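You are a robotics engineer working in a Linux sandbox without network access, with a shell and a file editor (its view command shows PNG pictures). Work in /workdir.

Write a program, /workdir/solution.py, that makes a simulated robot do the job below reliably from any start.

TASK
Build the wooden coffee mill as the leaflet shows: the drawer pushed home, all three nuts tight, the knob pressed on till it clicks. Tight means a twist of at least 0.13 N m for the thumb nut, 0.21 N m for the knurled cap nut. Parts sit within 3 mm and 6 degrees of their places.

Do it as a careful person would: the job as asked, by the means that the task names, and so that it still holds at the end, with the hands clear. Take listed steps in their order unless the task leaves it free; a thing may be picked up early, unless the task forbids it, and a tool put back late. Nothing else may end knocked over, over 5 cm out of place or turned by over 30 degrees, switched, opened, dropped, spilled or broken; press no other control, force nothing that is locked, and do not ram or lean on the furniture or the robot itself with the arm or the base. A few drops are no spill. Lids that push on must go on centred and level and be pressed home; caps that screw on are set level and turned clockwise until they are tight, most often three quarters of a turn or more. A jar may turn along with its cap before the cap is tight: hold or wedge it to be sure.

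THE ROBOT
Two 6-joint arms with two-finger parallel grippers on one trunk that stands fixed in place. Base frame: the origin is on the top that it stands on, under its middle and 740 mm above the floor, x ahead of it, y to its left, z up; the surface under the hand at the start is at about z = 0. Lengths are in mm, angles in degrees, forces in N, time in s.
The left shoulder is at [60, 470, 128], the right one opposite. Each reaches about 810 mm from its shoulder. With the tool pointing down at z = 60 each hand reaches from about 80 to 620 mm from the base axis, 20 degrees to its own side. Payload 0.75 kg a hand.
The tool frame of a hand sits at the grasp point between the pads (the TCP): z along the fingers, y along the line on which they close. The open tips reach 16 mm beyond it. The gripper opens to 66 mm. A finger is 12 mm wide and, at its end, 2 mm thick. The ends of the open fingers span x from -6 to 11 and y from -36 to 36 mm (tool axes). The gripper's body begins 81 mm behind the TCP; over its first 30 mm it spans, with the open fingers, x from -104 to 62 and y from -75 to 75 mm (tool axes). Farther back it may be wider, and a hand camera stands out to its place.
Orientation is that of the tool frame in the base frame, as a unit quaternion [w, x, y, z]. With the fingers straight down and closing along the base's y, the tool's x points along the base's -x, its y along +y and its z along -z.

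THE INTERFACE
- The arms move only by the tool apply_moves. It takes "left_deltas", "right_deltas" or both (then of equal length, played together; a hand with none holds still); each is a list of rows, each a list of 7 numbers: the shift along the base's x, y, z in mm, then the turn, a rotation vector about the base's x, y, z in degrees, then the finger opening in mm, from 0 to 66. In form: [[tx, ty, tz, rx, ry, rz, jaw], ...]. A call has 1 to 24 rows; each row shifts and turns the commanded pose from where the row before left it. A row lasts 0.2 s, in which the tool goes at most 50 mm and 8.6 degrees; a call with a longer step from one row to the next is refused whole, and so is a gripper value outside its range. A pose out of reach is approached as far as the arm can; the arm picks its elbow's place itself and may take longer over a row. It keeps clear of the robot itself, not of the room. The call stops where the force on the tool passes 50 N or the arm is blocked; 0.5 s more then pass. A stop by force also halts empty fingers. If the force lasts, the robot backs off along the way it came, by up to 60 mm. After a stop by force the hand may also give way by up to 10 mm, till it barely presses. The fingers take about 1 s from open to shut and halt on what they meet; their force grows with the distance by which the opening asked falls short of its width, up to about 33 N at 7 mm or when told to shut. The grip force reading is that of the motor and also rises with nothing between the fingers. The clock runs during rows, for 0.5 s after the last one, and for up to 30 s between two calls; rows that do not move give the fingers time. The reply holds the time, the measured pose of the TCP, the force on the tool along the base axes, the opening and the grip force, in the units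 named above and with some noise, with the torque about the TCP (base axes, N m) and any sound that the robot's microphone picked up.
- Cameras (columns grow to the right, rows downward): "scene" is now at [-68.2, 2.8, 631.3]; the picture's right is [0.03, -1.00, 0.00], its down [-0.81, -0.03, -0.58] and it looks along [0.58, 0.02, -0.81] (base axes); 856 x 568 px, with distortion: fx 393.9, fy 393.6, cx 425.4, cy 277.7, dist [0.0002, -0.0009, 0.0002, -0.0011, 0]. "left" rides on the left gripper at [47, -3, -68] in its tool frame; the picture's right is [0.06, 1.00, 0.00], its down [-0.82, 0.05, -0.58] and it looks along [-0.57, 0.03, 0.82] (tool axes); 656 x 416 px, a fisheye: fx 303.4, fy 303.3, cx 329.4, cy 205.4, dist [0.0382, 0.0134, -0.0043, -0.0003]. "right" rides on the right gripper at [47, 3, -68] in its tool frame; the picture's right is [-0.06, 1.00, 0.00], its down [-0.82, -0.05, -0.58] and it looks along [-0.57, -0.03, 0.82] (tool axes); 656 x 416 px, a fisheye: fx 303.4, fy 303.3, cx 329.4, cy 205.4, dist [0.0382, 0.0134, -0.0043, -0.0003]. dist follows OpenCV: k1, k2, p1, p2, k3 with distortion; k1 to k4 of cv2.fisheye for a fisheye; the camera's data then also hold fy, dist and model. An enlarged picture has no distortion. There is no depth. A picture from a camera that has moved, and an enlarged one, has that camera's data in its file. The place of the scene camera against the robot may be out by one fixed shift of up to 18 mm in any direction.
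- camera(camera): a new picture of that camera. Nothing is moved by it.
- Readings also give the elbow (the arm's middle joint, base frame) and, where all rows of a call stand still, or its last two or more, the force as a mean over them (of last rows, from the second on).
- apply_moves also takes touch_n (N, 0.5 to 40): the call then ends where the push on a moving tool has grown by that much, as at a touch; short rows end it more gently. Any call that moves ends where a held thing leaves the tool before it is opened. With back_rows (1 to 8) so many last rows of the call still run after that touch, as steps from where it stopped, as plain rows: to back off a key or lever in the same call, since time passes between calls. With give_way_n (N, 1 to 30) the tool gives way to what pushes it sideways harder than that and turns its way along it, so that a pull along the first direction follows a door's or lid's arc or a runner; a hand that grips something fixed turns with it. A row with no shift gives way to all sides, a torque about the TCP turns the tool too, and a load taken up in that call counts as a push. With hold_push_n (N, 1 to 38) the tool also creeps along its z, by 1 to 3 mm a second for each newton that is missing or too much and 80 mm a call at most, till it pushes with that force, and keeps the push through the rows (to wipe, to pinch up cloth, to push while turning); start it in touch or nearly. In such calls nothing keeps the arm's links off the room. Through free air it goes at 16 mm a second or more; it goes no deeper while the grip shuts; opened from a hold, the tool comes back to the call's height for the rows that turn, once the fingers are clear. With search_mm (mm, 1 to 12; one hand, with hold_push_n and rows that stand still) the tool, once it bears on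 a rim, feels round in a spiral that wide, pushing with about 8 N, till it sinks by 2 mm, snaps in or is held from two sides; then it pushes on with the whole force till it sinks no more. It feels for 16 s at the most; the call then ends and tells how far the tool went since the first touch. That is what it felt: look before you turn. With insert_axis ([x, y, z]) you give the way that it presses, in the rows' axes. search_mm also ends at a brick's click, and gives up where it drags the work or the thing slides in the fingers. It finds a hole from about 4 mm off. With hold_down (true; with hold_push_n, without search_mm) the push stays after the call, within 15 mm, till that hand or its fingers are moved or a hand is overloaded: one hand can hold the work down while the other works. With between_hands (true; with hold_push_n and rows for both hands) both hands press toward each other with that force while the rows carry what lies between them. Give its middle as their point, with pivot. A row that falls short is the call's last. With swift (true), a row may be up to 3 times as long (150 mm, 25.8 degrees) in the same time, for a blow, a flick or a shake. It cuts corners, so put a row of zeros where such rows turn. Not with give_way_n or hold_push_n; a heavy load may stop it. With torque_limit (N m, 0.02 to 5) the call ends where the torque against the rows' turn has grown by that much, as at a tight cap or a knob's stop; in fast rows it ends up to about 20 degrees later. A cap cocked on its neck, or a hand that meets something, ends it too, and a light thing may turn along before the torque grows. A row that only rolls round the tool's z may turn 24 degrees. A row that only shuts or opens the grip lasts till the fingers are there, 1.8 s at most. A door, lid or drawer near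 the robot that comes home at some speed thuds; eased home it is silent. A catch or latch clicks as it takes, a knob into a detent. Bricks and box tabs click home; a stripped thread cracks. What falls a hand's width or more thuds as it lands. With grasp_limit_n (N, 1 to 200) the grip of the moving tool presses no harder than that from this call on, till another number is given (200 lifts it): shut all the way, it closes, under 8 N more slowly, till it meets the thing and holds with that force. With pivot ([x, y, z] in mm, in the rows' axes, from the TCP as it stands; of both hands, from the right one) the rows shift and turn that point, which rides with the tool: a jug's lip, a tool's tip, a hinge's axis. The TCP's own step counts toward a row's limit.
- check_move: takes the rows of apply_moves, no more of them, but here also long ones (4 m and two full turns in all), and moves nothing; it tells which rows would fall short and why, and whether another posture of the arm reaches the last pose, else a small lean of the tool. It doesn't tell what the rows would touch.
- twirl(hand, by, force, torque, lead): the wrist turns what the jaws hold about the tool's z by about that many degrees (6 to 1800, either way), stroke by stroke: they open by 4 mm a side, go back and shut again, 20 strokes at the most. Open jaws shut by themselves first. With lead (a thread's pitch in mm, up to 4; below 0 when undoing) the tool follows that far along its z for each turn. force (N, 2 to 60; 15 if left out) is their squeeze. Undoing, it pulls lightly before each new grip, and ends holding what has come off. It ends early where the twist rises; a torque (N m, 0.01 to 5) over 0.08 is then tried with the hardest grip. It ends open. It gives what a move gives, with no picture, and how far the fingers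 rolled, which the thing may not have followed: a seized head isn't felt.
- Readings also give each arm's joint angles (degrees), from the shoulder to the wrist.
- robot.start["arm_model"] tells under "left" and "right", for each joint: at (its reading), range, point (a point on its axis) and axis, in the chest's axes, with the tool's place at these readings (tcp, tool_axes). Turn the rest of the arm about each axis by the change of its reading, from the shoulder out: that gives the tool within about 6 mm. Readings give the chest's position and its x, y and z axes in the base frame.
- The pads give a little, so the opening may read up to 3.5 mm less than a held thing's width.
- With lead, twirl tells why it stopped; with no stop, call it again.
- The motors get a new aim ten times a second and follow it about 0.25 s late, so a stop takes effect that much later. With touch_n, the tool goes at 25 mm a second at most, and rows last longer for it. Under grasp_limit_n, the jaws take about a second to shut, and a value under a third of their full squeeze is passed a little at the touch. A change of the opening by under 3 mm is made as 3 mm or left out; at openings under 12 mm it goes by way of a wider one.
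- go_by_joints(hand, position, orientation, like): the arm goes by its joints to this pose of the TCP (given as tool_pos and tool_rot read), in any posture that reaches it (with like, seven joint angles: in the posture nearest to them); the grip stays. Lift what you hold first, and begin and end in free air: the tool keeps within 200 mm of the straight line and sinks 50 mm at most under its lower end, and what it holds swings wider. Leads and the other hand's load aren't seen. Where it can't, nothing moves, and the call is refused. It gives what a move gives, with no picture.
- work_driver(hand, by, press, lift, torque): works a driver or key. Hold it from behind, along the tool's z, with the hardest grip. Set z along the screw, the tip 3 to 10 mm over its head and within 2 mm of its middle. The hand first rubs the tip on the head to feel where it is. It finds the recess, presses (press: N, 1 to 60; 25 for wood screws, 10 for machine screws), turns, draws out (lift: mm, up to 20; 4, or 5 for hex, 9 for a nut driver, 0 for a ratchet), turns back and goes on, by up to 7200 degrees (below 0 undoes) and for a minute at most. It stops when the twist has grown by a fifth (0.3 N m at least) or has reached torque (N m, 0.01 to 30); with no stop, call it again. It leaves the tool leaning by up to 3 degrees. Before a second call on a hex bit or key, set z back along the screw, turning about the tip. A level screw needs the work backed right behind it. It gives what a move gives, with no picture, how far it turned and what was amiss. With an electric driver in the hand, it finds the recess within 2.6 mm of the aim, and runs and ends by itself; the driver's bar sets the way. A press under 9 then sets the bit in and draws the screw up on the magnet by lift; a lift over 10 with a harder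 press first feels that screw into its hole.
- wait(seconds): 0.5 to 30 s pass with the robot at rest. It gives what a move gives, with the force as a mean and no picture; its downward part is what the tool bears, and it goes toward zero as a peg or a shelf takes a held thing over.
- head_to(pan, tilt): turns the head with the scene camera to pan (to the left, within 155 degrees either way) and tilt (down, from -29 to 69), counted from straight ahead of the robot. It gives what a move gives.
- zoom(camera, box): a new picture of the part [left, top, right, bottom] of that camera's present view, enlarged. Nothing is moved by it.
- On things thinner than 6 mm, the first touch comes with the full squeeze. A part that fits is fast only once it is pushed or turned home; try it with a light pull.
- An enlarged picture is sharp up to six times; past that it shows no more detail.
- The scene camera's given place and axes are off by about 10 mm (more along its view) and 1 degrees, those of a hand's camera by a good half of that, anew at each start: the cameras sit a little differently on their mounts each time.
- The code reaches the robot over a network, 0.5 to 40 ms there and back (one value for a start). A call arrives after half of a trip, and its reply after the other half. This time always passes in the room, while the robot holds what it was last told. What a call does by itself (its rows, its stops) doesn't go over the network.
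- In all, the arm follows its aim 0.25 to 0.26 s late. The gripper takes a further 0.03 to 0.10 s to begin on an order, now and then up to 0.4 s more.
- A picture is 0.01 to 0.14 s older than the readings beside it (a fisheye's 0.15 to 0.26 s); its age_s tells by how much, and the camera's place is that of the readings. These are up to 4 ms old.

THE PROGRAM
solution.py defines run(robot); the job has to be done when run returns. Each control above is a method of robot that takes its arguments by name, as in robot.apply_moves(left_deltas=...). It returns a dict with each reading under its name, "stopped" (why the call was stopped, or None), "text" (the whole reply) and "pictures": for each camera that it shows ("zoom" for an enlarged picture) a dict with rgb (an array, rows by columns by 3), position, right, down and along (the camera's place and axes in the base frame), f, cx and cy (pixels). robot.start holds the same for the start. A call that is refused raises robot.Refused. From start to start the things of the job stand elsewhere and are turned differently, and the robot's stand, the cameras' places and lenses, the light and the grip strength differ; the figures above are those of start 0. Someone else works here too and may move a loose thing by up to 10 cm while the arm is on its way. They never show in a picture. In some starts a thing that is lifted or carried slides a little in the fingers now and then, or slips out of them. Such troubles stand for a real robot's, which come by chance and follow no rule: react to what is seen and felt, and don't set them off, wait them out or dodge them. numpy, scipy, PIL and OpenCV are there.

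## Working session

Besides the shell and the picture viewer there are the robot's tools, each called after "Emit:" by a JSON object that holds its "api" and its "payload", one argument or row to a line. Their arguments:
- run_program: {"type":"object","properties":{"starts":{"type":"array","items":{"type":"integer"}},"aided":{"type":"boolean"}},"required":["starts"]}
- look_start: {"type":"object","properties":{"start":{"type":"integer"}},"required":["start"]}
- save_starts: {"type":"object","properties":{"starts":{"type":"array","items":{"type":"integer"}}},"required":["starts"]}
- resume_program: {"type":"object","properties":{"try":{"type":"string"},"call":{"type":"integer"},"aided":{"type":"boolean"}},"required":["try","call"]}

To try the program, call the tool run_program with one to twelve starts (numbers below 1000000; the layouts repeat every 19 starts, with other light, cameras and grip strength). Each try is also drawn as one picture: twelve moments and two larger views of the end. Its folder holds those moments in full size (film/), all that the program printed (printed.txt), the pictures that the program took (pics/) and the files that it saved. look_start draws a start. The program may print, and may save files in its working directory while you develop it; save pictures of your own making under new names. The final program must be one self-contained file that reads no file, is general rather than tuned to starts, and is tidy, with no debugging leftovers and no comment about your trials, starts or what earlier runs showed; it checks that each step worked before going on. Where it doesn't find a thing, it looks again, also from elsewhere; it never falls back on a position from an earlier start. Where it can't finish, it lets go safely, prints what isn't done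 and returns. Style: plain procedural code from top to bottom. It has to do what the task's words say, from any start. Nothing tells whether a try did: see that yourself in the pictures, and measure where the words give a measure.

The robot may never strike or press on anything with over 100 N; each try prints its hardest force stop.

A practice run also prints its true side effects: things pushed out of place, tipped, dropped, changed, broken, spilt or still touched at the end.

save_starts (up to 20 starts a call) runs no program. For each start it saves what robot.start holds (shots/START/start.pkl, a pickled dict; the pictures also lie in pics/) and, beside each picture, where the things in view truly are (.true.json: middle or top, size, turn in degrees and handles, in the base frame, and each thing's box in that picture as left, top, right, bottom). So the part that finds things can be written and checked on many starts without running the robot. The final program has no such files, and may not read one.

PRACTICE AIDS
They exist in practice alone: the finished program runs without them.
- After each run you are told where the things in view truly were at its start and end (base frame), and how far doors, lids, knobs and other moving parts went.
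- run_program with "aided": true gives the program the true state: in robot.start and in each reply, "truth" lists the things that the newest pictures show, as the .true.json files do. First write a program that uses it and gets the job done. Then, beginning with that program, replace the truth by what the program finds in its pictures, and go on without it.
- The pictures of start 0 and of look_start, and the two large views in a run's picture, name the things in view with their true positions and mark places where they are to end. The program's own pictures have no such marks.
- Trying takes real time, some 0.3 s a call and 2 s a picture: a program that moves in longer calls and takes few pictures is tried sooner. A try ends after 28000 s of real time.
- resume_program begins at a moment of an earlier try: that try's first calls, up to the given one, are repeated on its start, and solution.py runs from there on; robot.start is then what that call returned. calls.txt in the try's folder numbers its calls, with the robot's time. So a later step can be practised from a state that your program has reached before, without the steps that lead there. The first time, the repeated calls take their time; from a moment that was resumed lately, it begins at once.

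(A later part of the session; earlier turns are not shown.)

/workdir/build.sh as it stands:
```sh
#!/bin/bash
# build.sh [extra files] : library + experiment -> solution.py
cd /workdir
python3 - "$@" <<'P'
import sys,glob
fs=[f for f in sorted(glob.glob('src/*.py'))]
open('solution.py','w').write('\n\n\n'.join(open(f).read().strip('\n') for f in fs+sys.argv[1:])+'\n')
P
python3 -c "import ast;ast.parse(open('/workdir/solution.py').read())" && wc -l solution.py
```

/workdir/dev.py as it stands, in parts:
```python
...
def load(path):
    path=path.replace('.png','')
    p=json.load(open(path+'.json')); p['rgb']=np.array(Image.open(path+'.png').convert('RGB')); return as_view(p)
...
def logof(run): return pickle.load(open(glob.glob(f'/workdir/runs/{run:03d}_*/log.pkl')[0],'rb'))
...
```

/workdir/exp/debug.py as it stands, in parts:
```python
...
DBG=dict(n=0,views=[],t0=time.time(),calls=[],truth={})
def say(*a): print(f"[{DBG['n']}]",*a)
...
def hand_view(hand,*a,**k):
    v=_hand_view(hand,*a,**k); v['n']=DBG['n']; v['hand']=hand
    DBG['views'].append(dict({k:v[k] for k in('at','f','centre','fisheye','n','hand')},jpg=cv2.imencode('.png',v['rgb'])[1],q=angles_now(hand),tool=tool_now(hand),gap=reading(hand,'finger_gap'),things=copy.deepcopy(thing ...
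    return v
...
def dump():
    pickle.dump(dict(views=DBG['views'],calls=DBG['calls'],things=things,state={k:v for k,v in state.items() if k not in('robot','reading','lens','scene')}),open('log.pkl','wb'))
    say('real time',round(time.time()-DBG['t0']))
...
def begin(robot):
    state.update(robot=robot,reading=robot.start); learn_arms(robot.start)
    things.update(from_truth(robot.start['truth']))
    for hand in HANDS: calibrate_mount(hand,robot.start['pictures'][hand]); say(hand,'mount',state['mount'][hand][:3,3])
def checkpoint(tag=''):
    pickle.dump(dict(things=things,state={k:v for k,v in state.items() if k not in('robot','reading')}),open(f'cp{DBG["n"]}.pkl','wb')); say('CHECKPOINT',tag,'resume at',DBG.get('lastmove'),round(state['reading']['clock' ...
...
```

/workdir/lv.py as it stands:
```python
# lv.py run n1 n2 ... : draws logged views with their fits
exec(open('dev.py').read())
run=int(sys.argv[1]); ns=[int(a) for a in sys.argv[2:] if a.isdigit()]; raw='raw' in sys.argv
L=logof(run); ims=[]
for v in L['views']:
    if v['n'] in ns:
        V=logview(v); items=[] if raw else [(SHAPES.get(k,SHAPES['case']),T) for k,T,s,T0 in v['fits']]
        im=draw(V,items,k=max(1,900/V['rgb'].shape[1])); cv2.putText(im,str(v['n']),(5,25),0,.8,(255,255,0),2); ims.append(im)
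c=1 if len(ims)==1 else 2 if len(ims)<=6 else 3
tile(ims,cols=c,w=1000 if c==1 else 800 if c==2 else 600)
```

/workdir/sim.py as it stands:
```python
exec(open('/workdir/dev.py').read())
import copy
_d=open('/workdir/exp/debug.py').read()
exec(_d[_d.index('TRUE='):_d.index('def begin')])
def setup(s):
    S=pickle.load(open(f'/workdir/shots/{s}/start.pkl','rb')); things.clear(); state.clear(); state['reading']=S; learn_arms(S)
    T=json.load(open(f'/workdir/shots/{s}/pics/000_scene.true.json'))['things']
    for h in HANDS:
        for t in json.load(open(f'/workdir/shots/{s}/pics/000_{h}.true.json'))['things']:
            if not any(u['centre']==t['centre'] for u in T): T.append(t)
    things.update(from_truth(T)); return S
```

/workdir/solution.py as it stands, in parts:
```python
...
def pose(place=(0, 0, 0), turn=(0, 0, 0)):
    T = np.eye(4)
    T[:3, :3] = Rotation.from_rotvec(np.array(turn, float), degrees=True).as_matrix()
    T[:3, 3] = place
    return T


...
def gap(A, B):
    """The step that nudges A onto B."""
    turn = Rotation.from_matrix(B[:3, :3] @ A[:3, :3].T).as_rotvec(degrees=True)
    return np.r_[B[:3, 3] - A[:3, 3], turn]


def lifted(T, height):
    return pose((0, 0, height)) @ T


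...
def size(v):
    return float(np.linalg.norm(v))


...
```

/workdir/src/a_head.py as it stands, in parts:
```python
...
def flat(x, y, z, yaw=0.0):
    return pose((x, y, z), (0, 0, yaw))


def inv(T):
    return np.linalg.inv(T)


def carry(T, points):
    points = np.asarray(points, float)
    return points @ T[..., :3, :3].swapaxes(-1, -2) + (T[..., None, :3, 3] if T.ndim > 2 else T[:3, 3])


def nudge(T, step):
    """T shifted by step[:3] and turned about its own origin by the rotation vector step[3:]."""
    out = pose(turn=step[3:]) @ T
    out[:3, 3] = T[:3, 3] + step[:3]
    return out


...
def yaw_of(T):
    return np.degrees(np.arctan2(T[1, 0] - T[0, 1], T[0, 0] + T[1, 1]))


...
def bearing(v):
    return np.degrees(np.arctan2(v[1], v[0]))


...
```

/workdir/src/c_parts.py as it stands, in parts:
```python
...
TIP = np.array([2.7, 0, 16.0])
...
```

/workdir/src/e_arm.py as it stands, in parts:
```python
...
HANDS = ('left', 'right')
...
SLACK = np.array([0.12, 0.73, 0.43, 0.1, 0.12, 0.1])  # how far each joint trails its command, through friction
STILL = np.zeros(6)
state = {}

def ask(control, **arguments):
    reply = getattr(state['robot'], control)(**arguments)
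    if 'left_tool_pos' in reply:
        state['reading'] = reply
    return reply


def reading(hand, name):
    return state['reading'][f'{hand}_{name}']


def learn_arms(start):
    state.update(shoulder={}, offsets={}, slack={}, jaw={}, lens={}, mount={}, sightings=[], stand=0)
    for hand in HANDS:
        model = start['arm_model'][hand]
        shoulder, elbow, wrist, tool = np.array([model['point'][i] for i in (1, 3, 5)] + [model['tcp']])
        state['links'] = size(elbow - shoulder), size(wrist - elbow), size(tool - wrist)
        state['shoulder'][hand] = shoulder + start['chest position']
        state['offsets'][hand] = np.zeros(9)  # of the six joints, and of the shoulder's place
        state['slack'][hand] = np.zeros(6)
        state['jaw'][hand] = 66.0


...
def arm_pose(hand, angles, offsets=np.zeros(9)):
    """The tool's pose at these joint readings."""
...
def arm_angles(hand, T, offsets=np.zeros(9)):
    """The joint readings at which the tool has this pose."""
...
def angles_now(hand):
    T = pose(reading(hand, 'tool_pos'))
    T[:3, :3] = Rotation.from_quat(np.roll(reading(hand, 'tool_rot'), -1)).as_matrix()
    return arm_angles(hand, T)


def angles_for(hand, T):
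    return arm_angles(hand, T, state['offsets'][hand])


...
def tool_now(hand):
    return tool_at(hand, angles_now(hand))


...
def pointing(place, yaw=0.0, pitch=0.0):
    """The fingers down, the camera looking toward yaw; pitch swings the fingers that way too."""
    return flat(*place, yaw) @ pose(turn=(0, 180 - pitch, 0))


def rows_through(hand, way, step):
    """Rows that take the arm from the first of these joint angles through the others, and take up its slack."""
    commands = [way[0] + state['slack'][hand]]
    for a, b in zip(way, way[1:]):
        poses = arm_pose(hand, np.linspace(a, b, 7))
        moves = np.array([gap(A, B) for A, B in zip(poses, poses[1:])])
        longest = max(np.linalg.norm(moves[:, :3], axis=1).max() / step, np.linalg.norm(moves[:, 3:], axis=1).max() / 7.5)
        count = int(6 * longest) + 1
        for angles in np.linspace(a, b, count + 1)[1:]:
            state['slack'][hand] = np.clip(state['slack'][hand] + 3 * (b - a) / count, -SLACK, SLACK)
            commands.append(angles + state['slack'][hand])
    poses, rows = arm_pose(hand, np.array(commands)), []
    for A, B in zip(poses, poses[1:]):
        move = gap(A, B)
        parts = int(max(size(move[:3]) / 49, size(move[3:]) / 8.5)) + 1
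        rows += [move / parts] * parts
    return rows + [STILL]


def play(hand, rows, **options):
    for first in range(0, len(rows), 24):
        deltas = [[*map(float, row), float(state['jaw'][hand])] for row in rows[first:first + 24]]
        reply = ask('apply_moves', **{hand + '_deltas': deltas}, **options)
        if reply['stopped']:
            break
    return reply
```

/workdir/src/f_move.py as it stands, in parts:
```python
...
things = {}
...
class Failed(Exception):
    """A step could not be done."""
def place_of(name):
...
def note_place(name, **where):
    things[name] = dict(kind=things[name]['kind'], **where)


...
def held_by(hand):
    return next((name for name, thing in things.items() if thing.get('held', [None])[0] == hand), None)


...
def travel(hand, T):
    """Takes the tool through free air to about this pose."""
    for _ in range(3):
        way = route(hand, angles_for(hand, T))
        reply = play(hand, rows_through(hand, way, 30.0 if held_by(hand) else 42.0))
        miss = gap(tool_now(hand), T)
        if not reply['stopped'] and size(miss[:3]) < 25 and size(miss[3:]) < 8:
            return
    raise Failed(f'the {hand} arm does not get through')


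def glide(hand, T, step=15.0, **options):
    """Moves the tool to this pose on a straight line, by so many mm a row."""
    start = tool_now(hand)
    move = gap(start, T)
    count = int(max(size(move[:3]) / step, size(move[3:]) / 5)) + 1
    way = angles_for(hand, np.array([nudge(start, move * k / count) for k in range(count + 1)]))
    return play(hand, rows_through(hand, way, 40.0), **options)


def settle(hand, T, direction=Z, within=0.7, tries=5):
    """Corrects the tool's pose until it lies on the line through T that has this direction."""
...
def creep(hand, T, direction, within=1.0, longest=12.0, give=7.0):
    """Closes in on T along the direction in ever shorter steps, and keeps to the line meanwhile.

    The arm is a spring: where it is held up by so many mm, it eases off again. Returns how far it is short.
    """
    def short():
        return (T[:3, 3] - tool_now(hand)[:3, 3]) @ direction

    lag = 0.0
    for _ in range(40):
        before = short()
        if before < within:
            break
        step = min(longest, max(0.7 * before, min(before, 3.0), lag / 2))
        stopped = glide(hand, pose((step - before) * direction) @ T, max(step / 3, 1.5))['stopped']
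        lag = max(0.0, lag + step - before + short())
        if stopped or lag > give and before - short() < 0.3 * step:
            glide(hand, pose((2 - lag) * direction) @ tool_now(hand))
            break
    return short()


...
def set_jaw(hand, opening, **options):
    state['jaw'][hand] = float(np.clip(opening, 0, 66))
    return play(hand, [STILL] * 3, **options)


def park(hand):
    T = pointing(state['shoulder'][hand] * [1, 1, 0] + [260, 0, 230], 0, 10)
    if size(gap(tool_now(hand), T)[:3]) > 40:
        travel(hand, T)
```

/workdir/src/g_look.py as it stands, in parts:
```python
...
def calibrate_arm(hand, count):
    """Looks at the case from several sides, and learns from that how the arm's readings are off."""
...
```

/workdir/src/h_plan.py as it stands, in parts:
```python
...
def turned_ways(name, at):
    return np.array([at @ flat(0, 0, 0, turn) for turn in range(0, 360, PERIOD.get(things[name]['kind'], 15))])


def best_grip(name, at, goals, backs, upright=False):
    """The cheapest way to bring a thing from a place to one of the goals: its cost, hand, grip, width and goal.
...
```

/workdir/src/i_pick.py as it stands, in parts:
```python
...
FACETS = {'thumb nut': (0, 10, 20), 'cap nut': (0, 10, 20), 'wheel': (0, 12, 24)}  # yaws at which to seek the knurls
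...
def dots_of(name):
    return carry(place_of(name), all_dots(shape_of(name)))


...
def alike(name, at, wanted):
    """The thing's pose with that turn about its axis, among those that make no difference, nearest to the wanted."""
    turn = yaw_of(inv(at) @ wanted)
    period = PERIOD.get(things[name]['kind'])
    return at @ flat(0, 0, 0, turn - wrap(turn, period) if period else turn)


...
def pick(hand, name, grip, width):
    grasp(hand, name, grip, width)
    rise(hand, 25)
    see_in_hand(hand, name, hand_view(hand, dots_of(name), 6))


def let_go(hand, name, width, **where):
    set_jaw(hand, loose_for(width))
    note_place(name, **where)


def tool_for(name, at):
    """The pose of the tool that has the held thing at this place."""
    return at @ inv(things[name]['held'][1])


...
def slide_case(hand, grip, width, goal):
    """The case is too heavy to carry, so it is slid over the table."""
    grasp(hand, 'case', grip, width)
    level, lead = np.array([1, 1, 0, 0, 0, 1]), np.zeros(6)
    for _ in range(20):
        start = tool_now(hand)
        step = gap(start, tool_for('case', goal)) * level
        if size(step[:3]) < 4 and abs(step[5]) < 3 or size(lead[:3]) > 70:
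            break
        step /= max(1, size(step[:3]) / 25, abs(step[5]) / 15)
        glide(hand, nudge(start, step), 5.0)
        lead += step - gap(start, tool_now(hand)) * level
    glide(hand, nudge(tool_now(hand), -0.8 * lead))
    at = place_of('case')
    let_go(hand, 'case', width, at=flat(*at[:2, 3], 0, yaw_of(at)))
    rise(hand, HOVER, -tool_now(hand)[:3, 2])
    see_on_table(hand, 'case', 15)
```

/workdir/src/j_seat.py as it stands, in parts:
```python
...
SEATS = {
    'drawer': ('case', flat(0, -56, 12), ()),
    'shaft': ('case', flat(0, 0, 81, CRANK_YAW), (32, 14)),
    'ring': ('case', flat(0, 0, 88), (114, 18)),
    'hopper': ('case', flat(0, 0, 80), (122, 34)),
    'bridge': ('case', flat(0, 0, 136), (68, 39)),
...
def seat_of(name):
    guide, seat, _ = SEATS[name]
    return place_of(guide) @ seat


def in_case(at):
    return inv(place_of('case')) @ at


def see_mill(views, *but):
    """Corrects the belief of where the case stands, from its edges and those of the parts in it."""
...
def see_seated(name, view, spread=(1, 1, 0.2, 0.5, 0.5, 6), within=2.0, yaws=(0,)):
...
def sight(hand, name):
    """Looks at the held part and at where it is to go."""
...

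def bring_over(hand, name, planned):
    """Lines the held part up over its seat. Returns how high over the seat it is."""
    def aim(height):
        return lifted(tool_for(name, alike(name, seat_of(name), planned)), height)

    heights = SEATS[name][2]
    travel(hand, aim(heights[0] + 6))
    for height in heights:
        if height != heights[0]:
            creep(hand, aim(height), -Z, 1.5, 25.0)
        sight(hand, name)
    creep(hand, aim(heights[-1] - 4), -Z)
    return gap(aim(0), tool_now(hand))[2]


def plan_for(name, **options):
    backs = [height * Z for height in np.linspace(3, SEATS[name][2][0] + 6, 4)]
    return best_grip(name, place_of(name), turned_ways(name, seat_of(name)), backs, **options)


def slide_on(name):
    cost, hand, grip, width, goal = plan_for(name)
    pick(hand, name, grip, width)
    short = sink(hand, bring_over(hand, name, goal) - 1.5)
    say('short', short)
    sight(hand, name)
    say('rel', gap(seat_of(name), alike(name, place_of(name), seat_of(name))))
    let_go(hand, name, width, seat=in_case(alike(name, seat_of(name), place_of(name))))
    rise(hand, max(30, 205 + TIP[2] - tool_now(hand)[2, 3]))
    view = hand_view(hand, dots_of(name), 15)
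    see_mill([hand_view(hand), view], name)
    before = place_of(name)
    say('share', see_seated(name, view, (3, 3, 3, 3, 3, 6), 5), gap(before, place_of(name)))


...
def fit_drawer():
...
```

Emit:
{"api": "resume_program", "payload": {
  "try": "015_start2",
  "call": 239,
  "aided": true
}}

```text
start 2: the program ran to its end; ended at 449 s after 60 calls; force stops 0; side effects: none; picture: runs/016_start2/film.png
truly, at the start (base frame, mm): mill case middle [353.0, 4.0, 73.0], turned -104.0 degrees; burr shaft middle [165.0, 131.0, 50.0], turned -166.0 degrees; ring burr middle [410.0, 223.0, 4.0], turned 71.0 degrees; mill hopper middle [357.0, 414.0, 20.0], turned 90.0 degrees; bearing bridge middle [154.0, -39.0, 0.0], turned 97.0 degrees; nylon collar middle [210.0, 58.0, 1.0], turned -100.0 degrees; notched wheel middle [513.0, 77.0, -1.0], turned -146.0 degrees; mill crank middle [339.0, -300.0, 7.0], turned 158.0 degrees; mill drawer middle [103.0, -203.0, 15.0], turned -112.0 degrees; thumb nut middle [534.0, 230.0, 1.0], turned 40.0 degrees; thumb nut middle [348.0, 243.0, 1.0], turned -163.0 degrees; knurled cap nut middle [534.0, -91.0, 4.0], turned -149.0 degrees; crank knob middle [231.0, -362.0, 9.0], turned -105.0 degrees; shaft block middle [431.0, 149.0, 3.0], turned -88.0 degrees; leaflet middle [671.0, 9.0, 127.0], turned -89.0 degrees
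truly, at the end (base frame, mm): mill case middle [310.0, 9.0, 73.0], turned -70.0 degrees; burr shaft middle [310.0, 9.0, 131.0], turned 103.0 degrees; ring burr middle [310.0, 9.0, 92.0], turned 110.0 degrees; mill hopper middle [314.0, 11.0, 106.0], turned -109.0 degrees; bearing bridge middle [310.0, 9.0, 138.0], turned 110.0 degrees; nylon collar middle [210.0, 58.0, 1.0], turned -100.0 degrees; notched wheel middle [513.0, 77.0, -1.0], turned -146.0 degrees; mill crank middle [339.0, -300.0, 7.0], turned 158.0 degrees; mill drawer middle [200.0, -102.0, 15.0], turned -53.0 degrees; thumb nut middle [293.0, 56.0, 150.0], turned 9.0 degrees; thumb nut middle [348.0, 243.0, 1.0], turned -163.0 degrees; knurled cap nut middle [534.0, -91.0, 4.0], turned -149.0 degrees; crank knob middle [231.0, -362.0, 9.0], turned -105.0 degrees; shaft block middle [431.0, 149.0, 3.0], turned -88.0 degrees; leaflet middle [671.0, 9.0, 127.0], turned -89.0 degrees
2.89  35.04 167.73] F [10.4, -7.1, 5.3] T [-0.19, 0.0, -0.09] 30.4 0.0
[286] fit thumb nut share 0.13 moved [-2.04 -4.96 -1.32  0.12 -0.19 23.38] 0.1s
[286] 0.1343467317333855 [ 3.32 -4.22  1.31  0.13  0.13 23.38]
[286] off [22.02 11.66  2.15  2.14  2.88  0.03]
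[288] off [-0.91 -1.28  5.96 -0.79 -0.38  0.19]
[289] CHECKPOINT  resume at 289 428.2
[290] roll 163 q [-66.53  44.43  43.21  -0.52  94.93  -2.91] at [255.35   6.66 166.83] F [-10.1, 9.4, -0.3] T [-0.26, -0.06, 0.07] 0.0 0.1
[291] roll 163 q [-65.18  46.19  40.21  -2.31  97.86 160.9 ] at [260.94   8.53 167.23] F [-9.6, 10.3, -1.9] T [-0.2, -0.18, 0.02] 0.0 0.1
[293] roll -324 q [ -66.24   45.2    40.04   -3.4    96.55 -160.06] at [250.54  -0.64 176.9 ] F [-1.3, -12.7, 14.0] T [0.1, -0.22, -0.38] 30.1 0.1
[294] fit thumb nut share 0.00 moved [0. 0. 0. 0. 0. 0.] 0.0s
[294] 0.0 [0.  0.  1.7 0.  0.  0. ]
[294] off [-42.3  -29.    10.89  -0.91   4.84   0.03]
[296] off [-7.71 -4.83  7.22 -0.74 -0.64 -1.24]
[297] CHECKPOINT  resume at 297 445.9
[298] roll 163 q [-63.77  40.02  53.77  -0.33  86.81   6.55] at [273.51  26.57 150.24] F [-6.2, 0.7, 4.0] T [-0.08, -0.11, 0.02] 0.0 2.6
[299] STOPPED apply_moves stopped in row 3 (left hand): the torque grew by the amount asked; the commanded pose is now the measured one
[299] TEXT stopped in row 3 (left hand): the torque grew by the amount asked; the commanded pose is now the measured one
[299] roll 163 q [-63.3   39.83  54.08  -0.73  86.65  18.56] at [275.65  28.34 150.27] F [-1.2, 2.1, -2.5] T [-0.23, -0.03, 0.01] 0.0 3.3
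clock: 449.4
left_tool_pos: [279.5, 28.4, 142.7]
left_tool_rot: [-0.007, 0.655, 0.756, -0.004]
left_ft_force: [-1.2, 2.1, -2.5]
left_ft_torque: [-0.23, -0.03, 0.01]
left_finger_gap: 0.0
left_grip_force: 3.3
left_joint angles: [63.3, 28.6, 0.0, 65.2, 0.7, 86.8, -18.6]
left_elbow: [147.9, 294.9, 363.2]
right_tool_pos: [317.0, -472.1, 234.7]
right_tool_rot: [0.093, -0.034, 0.994, -0.044]
right_ft_force: [3.1, -0.7, 2.9]
right_ft_torque: [0.1, 0.25, -0.01]
right_finger_gap: 34.5
right_grip_force: 0.1
right_joint angles: [3.7, -26.4, 0.0, 115.0, -5.5, 80.9, 0.2]
right_elbow: [-20.1, -475.0, 423.1]
left joints allow a turn about the tool's z of: [150.0, -190.0]
chest position: [0.1, 0.2, 128.0]
chest axes: [[1.0, 0.0, 0.0], [0.0, 1.0, 0.0], [0.0, 0.0, 1.0]]
head pan, tilt: [0.9, 65.3]
stopped in row 3 (left hand): the torque grew by the amount asked; the commanded pose is now the measured one
[299] CHECKPOINT  resume at 299 449.4
[299] real time 207
```

```bash
cd /workdir && grep -v '^right_\|^chest\|^head\|CHECKP\| fit ' runs/016_start2/printed.txt | cut -c1-220 | sed -n 1,48p; python3 lv.py 16 247 253 254 261 262 269 270 277 278 279 286 raw
```

```text
[240] roll 41 q [-62.16  41.66  46.31   0.96  93.05  39.08] at [292.51  30.06 174.94] F [-7.2, 12.8, -5.9] T [-0.21, -0.13, -0.02] 20.2 32.8
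[241] roll 41 q [-61.83  41.81  45.82   0.09  93.63  80.36] at [292.22  30.26 176.2 ] F [-6.9, 10.6, -4.3] T [-0.09, -0.14, 0.0] 20.2 33.4
[242] roll 41 q [-61.49  42.09  45.34  -0.83  94.11 121.67] at [292.04  30.05 176.37] F [-6.5, 11.0, -4.6] T [0.0, -0.04, 0.01] 20.2 32.8
[243] roll 41 q [-61.23  42.35  44.86  -1.46  94.57 162.62] at [292.26  29.94 176.72] F [-7.2, 11.1, -4.1] T [-0.25, -0.06, 0.01] 20.2 33.1
[245] roll -326 q [ -60.84   44.08   43.8    -2.02   95.02 -162.34] at [295.    27.98 167.14] F [10.3, -17.3, 2.9] T [0.15, 0.18, -0.03] 31.2 0.0
[246] 0.5890552131406671 [-1.33 -0.28  6.87  0.24  0.2   6.55]
[246] off [ 3.04 -1.31 -4.04 -0.01  4.21  0.05]
[248] off [ 1.63  0.48  2.8  -0.05 -0.16  0.15]
[250] roll 163 q [-62.17  44.24  42.26   0.91  97.28  -0.74] at [292.32  29.91 173.57] F [-9.2, 15.8, 0.3] T [-0.24, -0.06, 0.01] 20.9 15.2
[251] roll 163 q [-61.8   47.59  36.63   0.08 102.12 161.99] at [293.86  27.88 173.36] F [-8.3, 13.1, -1.0] T [-0.09, -0.16, 0.01] 20.7 15.1
[253] roll -326 q [ -61.31   49.2    35.84   -0.74  102.94 -162.33] at [295.42  28.13 163.39] F [8.8, -16.8, 2.8] T [-0.02, 0.08, -0.03] 30.8 0.0
[254] 0.6028104334317866 [-1.42  0.49  5.62  0.2  -0.15 12.87]
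[254] off [ 2.89 -1.72 -6.55  5.41  5.64  0.07]
[256] off [-0.94  0.01  2.46 -0.15 -0.13  0.05]
[258] roll 163 q [-62.28  44.08  42.77   1.11  96.64  -0.27] at [292.31  29.3  172.26] F [-8.3, 15.1, -0.3] T [-0.27, -0.09, -0.01] 21.8 15.8
[259] roll 163 q [-61.85  47.53  37.07   0.2  101.81 162.67] at [293.66  28.07 171.65] F [-7.1, 14.1, -0.8] T [-0.12, -0.16, 0.0] 21.1 13.9
[261] roll -326 q [ -61.99   49.17   35.81   -0.65  102.68 -162.26] at [290.88  24.67 163.69] F [8.7, -16.6, 3.5] T [-0.02, 0.08, -0.01] 31.2 0.1
[262] 0.5623440582654496 [-3.69  3.32  4.64  1.44  0.35  6.49]
[262] off [-2.76 -8.2  -5.27  4.16  6.12  0.24]
[264] off [-0.43  1.88  4.03 -0.45 -0.03  0.22]
[266] roll 163 q [-62.48  43.93  43.2    1.32  96.46   0.46] at [291.01  29.61 171.34] F [-6.8, 9.4, -1.1] T [-0.25, -0.15, -0.01] 22.2 12.9
[267] roll 163 q [-62.18  45.36  40.81   0.36 100.47 163.96] at [287.85  34.15 171.92] F [-11.7, 20.7, -0.3] T [0.0, -0.16, 0.07] 22.2 12.8
[269] roll -327 q [ -61.38   47.04   39.72   -0.36  100.27 -162.56] at [294.21  31.66 162.58] F [7.0, -13.8, 2.2] T [0.01, 0.09, -0.05] 31.2 0.3
[270] 0.5072479076954437 [-6.23 -0.78  3.28  0.26 -0.35 29.23]
[270] off [ 5.19 -1.79 -5.02  4.8   5.05  0.07]
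[272] off [-0.61  0.78  3.18 -0.53 -0.31 -0.2 ]
[274] roll 163 q [-62.35  41.62  47.29   1.06  93.08  -0.72] at [289.72  32.44 170.2 ] F [-4.1, 9.6, -0.4] T [-0.23, -0.22, -0.02] 21.8 12.6
[275] roll 163 q [-62.22  42.96  45.23   0.67  95.66 162.28] at [288.93  33.46 169.47] F [-5.3, 12.8, -0.1] T [-0.2, -0.1, 0.04] 21.6 12.2
[277] roll -326 q [ -62.71   44.36   44.05   -0.73   95.86 -160.96] at [282.71  25.78 163.29] F [8.7, -20.9, 6.1] T [-0.02, 0.18, -0.16] 31.7 0.3
[278] 0.09804790297967514 [0.  0.  3.5 0.  0.  0. ]
[278] off [-10.17  -2.59  -4.52   2.22   3.58   0.03]
[280] off [ 4.05  1.55  3.6  -0.27 -0.5   0.48]
[282] roll 163 q [-63.58  43.41  43.89   1.01  94.37   1.98] at [283.52  20.47 172.13] F [-10.0, 11.3, -4.1] T [-0.21, -0.11, 0.05] 0.0 25.3
[283] roll 163 q [-61.84  44.58  41.81   0.18  96.53 165.36] at [294.63  26.29 172.76] F [-6.2, 11.0, -2.4] T [-0.24, -0.03, 0.02] 0.0 26.2
[285] roll -329 q [ -59.54   45.98   40.4     0.16   97.73 -161.96] at [312.89  35.04 167.73] F [10.4, -7.1, 5.3] T [-0.19, 0.0, -0.09] 30.4 0.0
[286] 0.1343467317333855 [ 3.32 -4.22  1.31  0.13  0.13 23.38]
[286] off [22.02 11.66  2.15  2.14  2.88  0.03]
[288] off [-0.91 -1.28  5.96 -0.79 -0.38  0.19]
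[290] roll 163 q [-66.53  44.43  43.21  -0.52  94.93  -2.91] at [255.35   6.66 166.83] F [-10.1, 9.4, -0.3] T [-0.26, -0.06, 0.07] 0.0 0.1
[291] roll 163 q [-65.18  46.19  40.21  -2.31  97.86 160.9 ] at [260.94   8.53 167.23] F [-9.6, 10.3, -1.9] T [-0.2, -0.18, 0.02] 0.0 0.1
[293] roll -324 q [ -66.24   45.2    40.04   -3.4    96.55 -160.06] at [250.54  -0.64 176.9 ] F [-1.3, -12.7, 14.0] T [0.1, -0.22, -0.38] 30.1 0.1
[294] 0.0 [0.  0.  1.7 0.  0.  0. ]
[294] off [-42.3  -29.    10.89  -0.91   4.84   0.03]
[296] off [-7.71 -4.83  7.22 -0.74 -0.64 -1.24]
[298] roll 163 q [-63.77  40.02  53.77  -0.33  86.81   6.55] at [273.51  26.57 150.24] F [-6.2, 0.7, 4.0] T [-0.08, -0.11, 0.02] 0.0 2.6
[299] STOPPED apply_moves stopped in row 3 (left hand): the torque grew by the amount asked; the commanded pose is now the measured one
[299] TEXT stopped in row 3 (left hand): the torque grew by the amount asked; the commanded pose is now the measured one
[299] roll 163 q [-63.3   39.83  54.08  -0.73  86.65  18.56] at [275.65  28.34 150.27] F [-1.2, 2.1, -2.5] T [-0.23, -0.03, 0.01] 0.0 3.3
```

View /workdir/runs/016_start2/film.png

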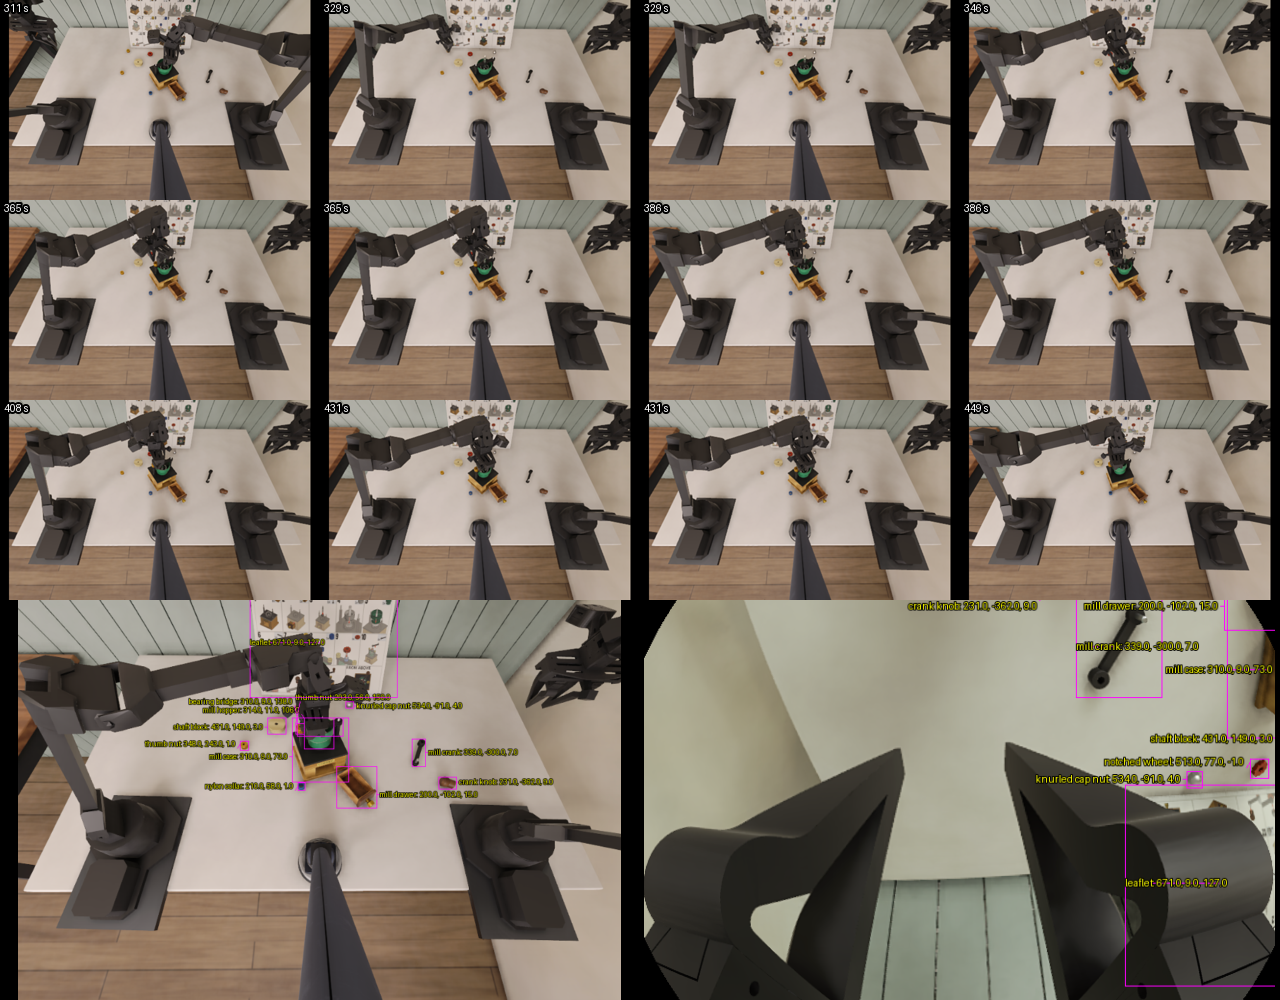

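```bash
cd /workdir && cat > an13.py <<'E'
exec(open('sim.py').read())
S=setup(2)
calls=[c for c in logof(9)['calls'] if c[0]<=30]+[c for c in logof(11)['calls'] if c[0]<=47]+logof(14)['calls']
for hand in HANDS:
    state['reading']=S; T0=arm_pose(hand,angles_now(hand)); print(hand,T0)
    seq=[]
    for n,c,k,r in calls:
        if hand+'_deltas' in k:
            state['reading']=r; seq.append((n,k[hand+'_deltas'],angles_now(hand)))
    def leads(x):
        cmd=nudge(T0,x); out=[];sg=[]
        for n,rows,q in seq:
            qs=[arm_angles(hand,cmd)]
            for row in rows:
                cmd=nudge(cmd,np.array(row[:6]))
                if any(row[:6]): qs.append(arm_angles(hand,cmd))
            out.append(qs[-1]-q); sg.append(np.clip((qs[-1]-qs[max(0,len(qs)-3)])/[.3,1.5,1,.3,.3,.3],-1,1) if len(qs)>1 else sg[-1])
        return np.array(out),np.array(sg)
    def res(x):
        l,sg=leads(x[:6]); return (l-x[6:12]-sg*x[12:]).ravel()
    x=optimize.least_squares(res,np.zeros(18),loss='soft_l1',f_scale=.3).x; print(x.reshape(3,6)); print(nudge(T0,x[:6])); print(res(x).reshape(-1,6).std(0))
    l,sg=leads(np.zeros(6)); l2,_=leads(x[:6])
    for (n,rows,q),a,b,s in zip(seq,l,l2,sg):
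        if len(rows)>6: print(n,q.round(0),a,b,s[1:3])
E
python3 an13.py
```

```text
left [[ -1.     0.    -0.01 344.3 ]
 [  0.     1.     0.01 236.5 ]
 [  0.01   0.01  -1.   242.3 ]
 [  0.     0.     0.     1.  ]]
[[-0.48 -0.64  5.86 -0.73 -0.69 -7.62]
 [-0.21 -0.48 -0.72 -0.1   0.07  7.73]
 [ 0.11  0.31  0.44  0.17  0.19  0.19]]
[[ -0.99   0.14   0.   343.82]
 [  0.14   0.99  -0.   235.86]
 [ -0.    -0.    -1.   248.16]
 [  0.     0.     0.     1.  ]]
[0.35 0.43 0.36 0.25 0.28 0.4 ]
3 [  0. -14. 103.  -0.  82.   0.] [-0.19  0.35  0.5   0.49 -1.21 -0.11] [ 0.28 -0.2  -0.12 -0.33 -0.76  8.1 ] [-1.  1.]
5 [-57.  21.  67.  -0.  77.   1.] [-0.3   1.03 -1.73  0.69  0.04 -0.56] [-0.06  0.66 -2.21 -0.11  0.18  7.47] [ 1. -1.]
7 [-89.  -4. 115.  53.  48. -92.] [-0.05 -0.13 -0.13 -0.06  0.   -0.3 ] [-0.23 -0.8  -0.26  0.41 -0.06  7.36] [-1.  1.]
9 [-25.  -5. 116. -49.  50.  95.] [-0.87 -0.28  0.37  0.11 -1.57 -0.28] [-0.41 -0.32 -0.53 -0.23  0.14  7.34] [-0.05  0.06]
11 [-19.  49.  43. -45. 100. 116.] [-0.3  -1.39  2.11  0.34 -2.26  1.46] [-0.33 -0.61 -0.16 -0.15 -0.28  7.94] [ 1. -1.]
13 [-77.  46.  32.  31. 107. -57.] [-0.08 -0.04 -0.74  0.19  0.54 -0.75] [-0.29 -0.56 -0.93  0.54  0.26  7.14] [-0.02 -0.13]
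14 [ -91.   45.   54.   47.   91. -112.] [ 0.22 -0.39 -0.2  -0.84 -0.15 -0.32] [-0.08 -0.75 -0.3   0.06 -0.01  7.43] [0.04 1.  ]
16 [-57. -17. 123.  -1.  31.   4.] [-0.32 -0.11  0.27  1.74 -0.55 -1.34] [ 0.21 -0.67 -0.17 -0.45 -0.21  8.54] [-1.  1.]
18 [  0. -15. 106.   1.  79.   3.] [-0.83  0.71 -0.71  1.12 -0.09 -1.07] [-0.34  0.15 -1.34  0.27  0.39  7.22] [ 0.2 -1. ]
32 [-53.  27.  80. -11.  47.  26.] [-0.41 -0.18 -0.36  1.19 -0.69 -1.27] [-0.09 -0.6  -0.68 -0.21 -0.25  7.5 ] [ 1. -1.]
42 [-67.  36.  76.  20.  44. -35.] [-1.24  0.73 -1.7   0.24  0.76  0.19] [-1.14 -0.06 -1.36 -0.25  0.16  8.35] [ 0.49 -1.  ]
46 [-74.  33.  71.  26.  58. -51.] [-0.41 -0.9  -1.1   0.22  1.29 -0.4 ] [-0.43 -1.64 -0.86  0.23  0.75  7.38] [-1.   -0.04]
48 [ -0. -15. 103.   0.  81.   1.] [-0.23 -0.52  0.35  0.58  0.44 -0.3 ] [ 0.27 -1.02 -0.32 -0.25  0.9   7.93] [-1.  1.]
right [[ -1.    -0.    -0.01 347.5 ]
 [ -0.     1.    -0.01 -61.3 ]
 [  0.01  -0.01  -1.   241.3 ]
 [  0.     0.     0.     1.  ]]
[[-0.21 -1.22  9.29  0.99 -0.65 -1.4 ]
 [-0.08 -0.53 -0.37 -0.14  0.02  1.39]
 [ 0.22  0.71  0.5   0.06  0.24  0.07]]
[[ -1.     0.02   0.   347.29]
 [  0.02   1.     0.   -62.52]
 [ -0.     0.    -1.   250.59]
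 [  0.     0.     0.     1.  ]]
[0.23 0.34 0.43 0.2  0.27 0.27]
4 [ -1. -13. 102.   1.  82.  -1.] [ 1.25 -0.71  1.86 -1.23 -1.65  1.2 ] [ 0.05 -1.13  0.49 -0.   -0.48  1.25] [-1.  1.]
19 [57. 24. 66.  0. 76. -1.] [ 0.71  0.73 -0.8  -1.38 -0.49  0.99] [ 0.18  0.09 -1.55 -0.2   0.26  1.58] [ 1. -1.]
21 [ 89.  -1. 114. -56.  45.  91.] [-0.29  0.3  -0.26 -0.17 -0.24  0.57] [-0.4  -1.13 -0.34  0.17 -0.46  0.78] [-1.  1.]
23 [ 31.  -0. 112.  45.  47. -93.] [ 0.36  0.21  0.12  0.68 -2.19 -0.48] [-0.5  -0.1  -1.32  0.51  0.63  1.33] [ 0.03 -0.09]
25 [  23.   51.   40.   43.   98. -114.] [ 0.27 -1.77  3.17 -0.25 -3.2  -1.74] [ 0.14 -0.88 -0.04  0.07 -0.25  1.18] [ 1. -1.]
27 [ 78.  48.  31. -34. 105.  56.] [-0.23 -0.05 -1.06 -0.37  0.61  0.71] [-0.17 -1.21 -0.83 -0.51  0.23  1.62] [ 0.07 -0.41]
28 [ 91.  46.  55. -50.  88. 111.] [-0.41 -0.13 -2.23  0.75  0.66 -0.2 ] [-0.15 -1.31 -1.55 -0.16  0.49  1.  ] [-0.39  1.  ]
30 [ 57. -10. 117.   1.  30.  -7.] [ 1.04 -0.47  1.02 -3.76 -1.48  3.94] [ 0.01 -1.45  0.22 -0.17 -0.27  1.47] [-1.  1.]
31 [  2. -14. 105.  -5.  79.  -2.] [ 0.71  0.07  0.06 -1.32 -0.67  1.43] [-0.5  -0.39 -1.35 -0.03  0.45  1.23] [-0.23 -1.  ]
49 [108.  19. 107. -29.  78. 136.] [-0.3   1.01 -0.4   0.7  -0.5   0.19] [ 0.37 -0.35 -0.36 -0.07  0.71  1.69] [1.   0.12]
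60 [ 89.  18. 112. -45.  40.  86.] [-0.29  1.6  -0.79 -0.35  0.02  0.36] [-0.37 -0.28 -0.17 -0.16 -0.17  0.97] [1. 1.]
84 [ 77.  23.  98. -35.  42.  64.] [ 0.29 -0.02 -1.35 -1.    0.76  1.62] [ 0.08 -1.61 -0.85 -0.48  0.37  2.03] [-0.97 -1.  ]
85 [  78.   18.   92.  -17.   61. -108.] [ 0.21 -1.31  1.12 -0.57 -2.96  0.68] [ 0.13 -1.45 -0.77  0.18  0.1   1.1 ] [-0.08 -0.18]
100 [  78.   20.   94.  -17.   56. -129.] [-0.16 -1.14  0.65 -0.25 -2.65  0.52] [ 0.01 -1.39 -1.07 -0.03  0.45  1.46] [-0.86 -1.  ]
```

```bash
cd /workdir && python3 - <<'E'
import pickle,numpy as np
for s in range(19):
    S=pickle.load(open(f'shots/{s}/start.pkl','rb')); print(s,S['left_tool_pos'],S['left_tool_rot'],S['right_tool_pos'],S['right_tool_rot'],S['head pan, tilt'])
print(S['arm_model']['left']['range'])
E
```

```text
0 [372.1, 274.7, 247.7] [-0.006, 0.001, 1.0, 0.004] [344.5, -73.7, 246.1] [-0.005, -0.003, 1.0, -0.007] [1.8, 54.5]
1 [327.7, 130.0, 270.5] [-0.005, 0.003, 1.0, 0.006] [329.3, -125.5, 239.9] [-0.005, -0.002, 1.0, -0.007] [-8.0, 59.0]
2 [344.3, 236.5, 242.3] [-0.004, 0.002, 1.0, 0.005] [347.5, -61.3, 241.3] [-0.004, -0.002, 1.0, -0.007] [0.9, 65.3]
3 [316.7, 465.4, 295.5] [-0.007, 0.001, 1.0, 0.001] [394.9, -468.9, 203.0] [-0.008, -0.003, 1.0, 0.001] [-3.7, 58.3]
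4 [319.7, 149.7, 274.5] [-0.004, 0.003, 1.0, 0.006] [327.8, -130.5, 238.7] [-0.006, -0.002, 1.0, -0.006] [-8.1, 63.4]
5 [311.5, 166.4, 285.0] [-0.005, 0.002, 1.0, 0.007] [280.3, -67.6, 278.1] [-0.004, -0.003, 1.0, -0.009] [11.7, 60.8]
6 [278.3, 219.5, 320.0] [-0.004, 0.001, 1.0, 0.006] [350.2, -44.7, 241.0] [-0.004, -0.002, 1.0, -0.007] [4.2, 56.4]
7 [403.0, 353.5, 265.1] [-0.006, 0.001, 1.0, 0.004] [288.3, -18.8, 239.5] [-0.003, -0.001, 1.0, -0.008] [8.4, 61.5]
8 [315.8, 338.8, 316.8] [-0.004, 0.001, 1.0, 0.003] [288.5, -18.0, 242.0] [-0.004, -0.002, 1.0, -0.009] [12.5, 68.8]
9 [287.2, 206.5, 284.4] [-0.005, 0.002, 1.0, 0.006] [287.9, -10.2, 243.0] [-0.004, -0.003, 1.0, -0.009] [9.3, 58.3]
10 [316.9, 155.8, 245.3] [-0.004, 0.002, 1.0, 0.006] [306.8, -173.9, 245.1] [-0.005, -0.003, 1.0, -0.006] [11.1, 56.8]
11 [357.9, 412.6, 316.3] [-0.006, 0.0, 1.0, 0.002] [300.1, -469.8, 324.5] [-0.006, -0.003, 1.0, -0.001] [-6.9, 64.6]
12 [347.0, 232.5, 245.7] [-0.006, 0.001, 1.0, 0.005] [349.8, -46.8, 243.4] [-0.004, -0.002, 1.0, -0.008] [-2.8, 68.8]
13 [343.0, 80.3, 238.3] [-0.005, 0.003, 1.0, 0.008] [317.0, -153.6, 239.8] [-0.004, -0.002, 1.0, -0.006] [-29.5, 58.9]
14 [294.0, 447.1, 265.7] [-0.006, 0.001, 1.0, 0.0] [394.9, -468.8, 202.3] [-0.008, -0.002, 1.0, 0.001] [8.7, 68.1]
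15 [341.5, 87.3, 244.9] [-0.005, 0.003, 1.0, 0.007] [315.6, -157.9, 245.5] [-0.005, -0.002, 1.0, -0.007] [-9.4, 65.8]
16 [298.3, 190.7, 303.3] [-0.005, 0.002, 1.0, 0.007] [284.2, -50.6, 269.5] [-0.004, -0.003, 1.0, -0.008] [16.8, 54.1]
17 [314.7, 159.6, 274.8] [-0.005, 0.002, 1.0, 0.006] [275.2, -84.4, 284.9] [-0.003, -0.002, 1.0, -0.007] [-5.2, 50.3]
18 [309.9, 169.8, 247.1] [-0.004, 0.002, 1.0, 0.006] [331.7, -119.9, 246.3] [-0.004, -0.003, 1.0, -0.006] [7.0, 57.5]
[[-175.0, 175.0], [-104.0, 70.0], [0.0, 0.0], [2.0, 178.0], [-175.0, 175.0], [-105.0, 126.0], [-175.0, 175.0]]
```

```bash
cd /workdir && python3 - <<'E'
p='src/e_arm.py'; s=open(p).read()
s=s.replace("STILL = np.zeros(6)\n","SAG = np.array([0, 0.5, 0.45, 0, 0, 0])  # how far each joint hangs beyond its command\nSTILL = np.zeros(6)\n")
s=s.replace("slack={}, ","command={}, slack={}, ")
s=s.replace("        state['slack'][hand] = np.zeros(6)\n","        state['command'][hand] = arm_pose(hand, angles_now(hand) - SAG)\n        state['slack'][hand] = np.zeros(6)\n")
i=s.index('def rows_through')
s=s[:i]+'''def play(hand, rows, **options):
    for first in range(0, len(rows), 24):
        deltas = [[*map(float, row), float(state['jaw'][hand])] for row in rows[first:first + 24]]
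        reply = ask('apply_moves', **{hand + '_deltas': deltas}, **options)
        for row in rows[first:first + 24]:
            state['command'][hand] = nudge(state['command'][hand], row)
        if reply['stopped']:
            state['command'][hand] = arm_pose(hand, angles_now(hand))
            state['slack'][hand] = np.minimum(SAG, SLACK)
            break
    return reply


def command_angles(hand, commands):
    """Takes the command through these joint angles."""
    poses, rows = [state['command'][hand], *arm_pose(hand, np.array(commands))], []
    for A, B in zip(poses, poses[1:]):
        move = gap(A, B)
        parts = int(max(size(move[:3]) / 49, size(move[3:]) / 8.5)) + 1
        rows += [move / parts] * parts
    return play(hand, rows + [STILL])


def follow(hand, way, step=40.0, keep=1.0):
    """Takes the arm from the first of these joint angles through the others, and takes up its slack as it goes.

    keep is the share that stays, from row to row, of what the command is ahead beyond the slack.
    """
    commands, slack = [], state['slack'][hand]
    ahead = arm_angles(hand, state['command'][hand]) + SAG - slack - way[0]
    for a, b in zip(way, way[1:]):
        poses = arm_pose(hand, np.linspace(a, b, 7))
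        moves = np.array([gap(A, B) for A, B in zip(poses, poses[1:])])
        longest = max(np.linalg.norm(moves[:, :3], axis=1).max() / step, np.linalg.norm(moves[:, 3:], axis=1).max() / 7.5)
        count = int(6 * longest) + 1
        for angles in np.linspace(a, b, count + 1)[1:]:
            slack, ahead = np.clip(slack + 3 * (b - a) / count, -SLACK, SLACK), keep * ahead
            commands.append(angles - SAG + slack + ahead)
    state['slack'][hand] = slack
    return command_angles(hand, commands)


def relax(hand):
    """Takes all push out of the arm, where it stands."""
    state['slack'][hand] = np.zeros(6)
    command_angles(hand, [angles_now(hand) - SAG])


def roll(hand, angle, step=23.5, **options):
    """Turns the last joint alone; clockwise as seen from behind the hand."""
    count = int(abs(angle) / step) + 1
    return play(hand, [np.r_[0, 0, 0, state['command'][hand][:3, 2] * angle / count]] * count, **options)
'''
open(p,'w').write(s)
p='src/f_move.py'; s=open(p).read()
s=s.replace("reply = play(hand, rows_through(hand, way, 30.0 if held_by(hand) else 42.0))","reply = follow(hand, way, 30.0 if held_by(hand) else 42.0, keep=0.6)")
s=s.replace("def glide(hand, T, step=15.0, **options):","def glide(hand, T, step=15.0):")
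s=s.replace("return play(hand, rows_through(hand, way, 40.0), **options)","return follow(hand, way)")
s=s.replace("            glide(hand, pose((2 - lag) * direction) @ tool_now(hand))\n","            relax(hand)\n")
open(p,'w').write(s)
p='src/i_pick.py'; s=open(p).read()
s=s.replace("    glide(hand, nudge(tool_now(hand), -0.8 * lead))\n","")
s=s.replace("""def let_go(hand, name, width, **where):
""","""def let_go(hand, name, width, **where):
    relax(hand)
""")
open(p,'w').write(s)
p='src/j_seat.py'; s=open(p).read()
i=s.index('def bring_over'); j=s.index('def plan_for')
s=s[:i]+'''def lower_onto(hand, name, planned, lowest=0.0):
    """Lines the held part up over its seat and lowers it. Returns how high over the seat it has got to."""
    def aim(height):
        return lifted(tool_for(name, alike(name, seat_of(name), planned)), height)

    heights = SEATS[name][2]
    travel(hand, aim(heights[0] + 3))
    for height in heights:
        creep(hand, aim(height), -Z, 4.0, 25.0)
        sight(hand, name)
    creep(hand, aim(heights[-1] - 3), -Z, 2.0)
    settle(hand, aim(heights[-1] - 3))
    return lowest + creep(hand, aim(lowest), -Z, longest=6.0)


'''+s[j:]
s=s.replace("short = sink(hand, bring_over(hand, name, goal) - 1.5)","short = lower_onto(hand, name, goal)")
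open(p,'w').write(s)
E
cat exp/e8.py | head -20; cat runs/009_start2/solution.py | tail -22
```

```text
def run(robot):
  try:
    restore(robot,9,31)
    at=place_of('case'); goal=flat(295,-15,0,-62)
    cost,hand,grip,width,goal=best_grip('case',at,goal[None],[0*Z,25*Z]); say(cost,hand,grip)
    slide_case(hand,grip,width,goal)
    say(place_of('case'))
  finally: dump()
    d=pickle.load(open(glob.glob(f'/workdir/runs/{run:03d}_*/cp{n}.pkl')[0],'rb')); things.update(d['things']); state.update(d['state'],robot=robot,reading=robot.start); DBG['n']=n
_play=play
def play(hand,rows,**k):
    a=tool_now(hand); r=_play(hand,rows,**k)
    if DBG.get('verbose',True): say('  move',hand,len(rows),'cmd',np.sum(rows,0)[:3],'got',gap(a,tool_now(hand))[:3],'at',tool_now(hand)[:3,3],'F',np.array(reading(hand,'ft_force')),'gap',reading(hand,'finger_gap'),k or '')
    return r


def run(robot):
  try:
    begin(robot)
    for hand in HANDS: park(hand)
    for hand in HANDS:
        calibrate_arm(hand,6); say(hand,state['offsets'],place_of('case')[:3,3],yaw_of(place_of('case')))
    checkpoint()
    at=place_of('case'); goal=flat(300,-10,0,-60)
    cost,hand,grip,width,goal=best_grip('case',at,goal[None],[0*Z,25*Z]); say(cost,hand,grip)
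    pick(hand,'case',grip,width); say('held',gap(inv(grip),things['case']['held'][1]),reading(hand,'finger_gap'),reading(hand,'mean force'))
    set_down(hand,'case',width,goal)
    see_on_table(hand,'case',15)
    say(place_of('case'))
  finally: dump()
```

```bash
cd /workdir && cat > src/k_nuts.py <<'E'
# ---------------------------------------------------------------- the nuts

STROKE = 163.0  # the wrist rolls from this far one way to this far the other


def roll_to(hand, angle, step=23.5, **options):
    return roll(hand, angle - angles_now(hand)[5], step, **options)


def start_nut(name):
    cost, hand, grip, width, _ = plan_for(name, upright=True)
    pick(hand, name, grip, width)
    goal = min(turned_ways(name, seat_of(name)), key=lambda at: abs(angles_for(hand, tool_for(name, at))[5] + 150))
    say('height', lower_onto(hand, name, goal, 2.0))
    sight(hand, name)
    say('rel', gap(seat_of(name), alike(name, place_of(name), seat_of(name))))
    return hand, width


def run_down(hand, name, width):
    height = carry(inv(seat_of(name)), place_of(name)[:3, 3])[2]
    for _ in range(12):
        before = angles_now(hand)[5]
        stopped = roll_to(hand, STROKE, torque_limit=0.1)['stopped']
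        height = max(0, height - (angles_now(hand)[5] - before) / 360)
        if stopped:
            return
        set_jaw(hand, width + 10)
        note_place(name, seat=in_case(lifted(seat_of(name), height)))
        roll_to(hand, -STROKE)
        view = hand_view(hand, dots_of(name), 25)
        see_mill([hand_view(hand), view])
        say('share', see_seated(name, view, (0.5, 0.5, 2, 1, 1, 20), 2, FACETS[things[name]['kind']]), gap(seat_of(name), place_of(name)))
        centre = seat_of(name)[:3, 3]
        T = pointing(centre + (5 + TIP[2]) * Z, bearing(-tool_now(hand)[:3, 0]))
        say('off', gap(T, tool_now(hand)))
        if size(gap(T, tool_now(hand))[:3]) > 1.8:
            settle(hand, T, within=1.0)
            relax(hand)
            say('off', gap(T, tool_now(hand)))
        set_jaw(hand, 0, grasp_limit_n=12)
        checkpoint()
        if reading(hand, 'finger_gap') < width - 5:
            raise Failed('lost')
E
cat >> exp/debug.py <<'E'
_roll=roll
def roll(hand,angle,*a,**k):
    v=DBG.get('verbose',True); DBG['verbose']=False; r=_roll(hand,angle,*a,**k); DBG['verbose']=v
    say('  roll',round(angle),'q',angles_now(hand),'at',tool_now(hand)[:3,3],'F',reading(hand,'ft_force'),'T',reading(hand,'ft_torque'),reading(hand,'finger_gap'),reading(hand,'grip_force')); return r
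E
cat > exp/e15.py <<'E'
def run(robot):
  try:
    begin(robot)
    for hand in HANDS: park(hand)
    for hand in HANDS:
        calibrate_arm(hand,6); say(hand,state['offsets'],place_of('case')[:3,3],yaw_of(place_of('case')))
    checkpoint()
    at=place_of('case'); goal=flat(310,-20,0,-62)
    cost,hand,grip,width,goal=best_grip('case',at,goal[None],[0*Z,25*Z])
    slide_case(hand,grip,width,goal); checkpoint('slid')
    fit_drawer(); checkpoint('drawer')
    for name in ('shaft','ring','hopper','bridge'):
        say('=====',name,plan_for(name)[:2]); slide_on(name); checkpoint(name)
    hand,width=start_nut('thumb nut 1'); checkpoint('on stud')
    run_down(hand,'thumb nut 1',width)
  finally: checkpoint(); dump()
E
./build.sh exp/debug.py exp/e15.py
```

```text
1446 solution.py
```

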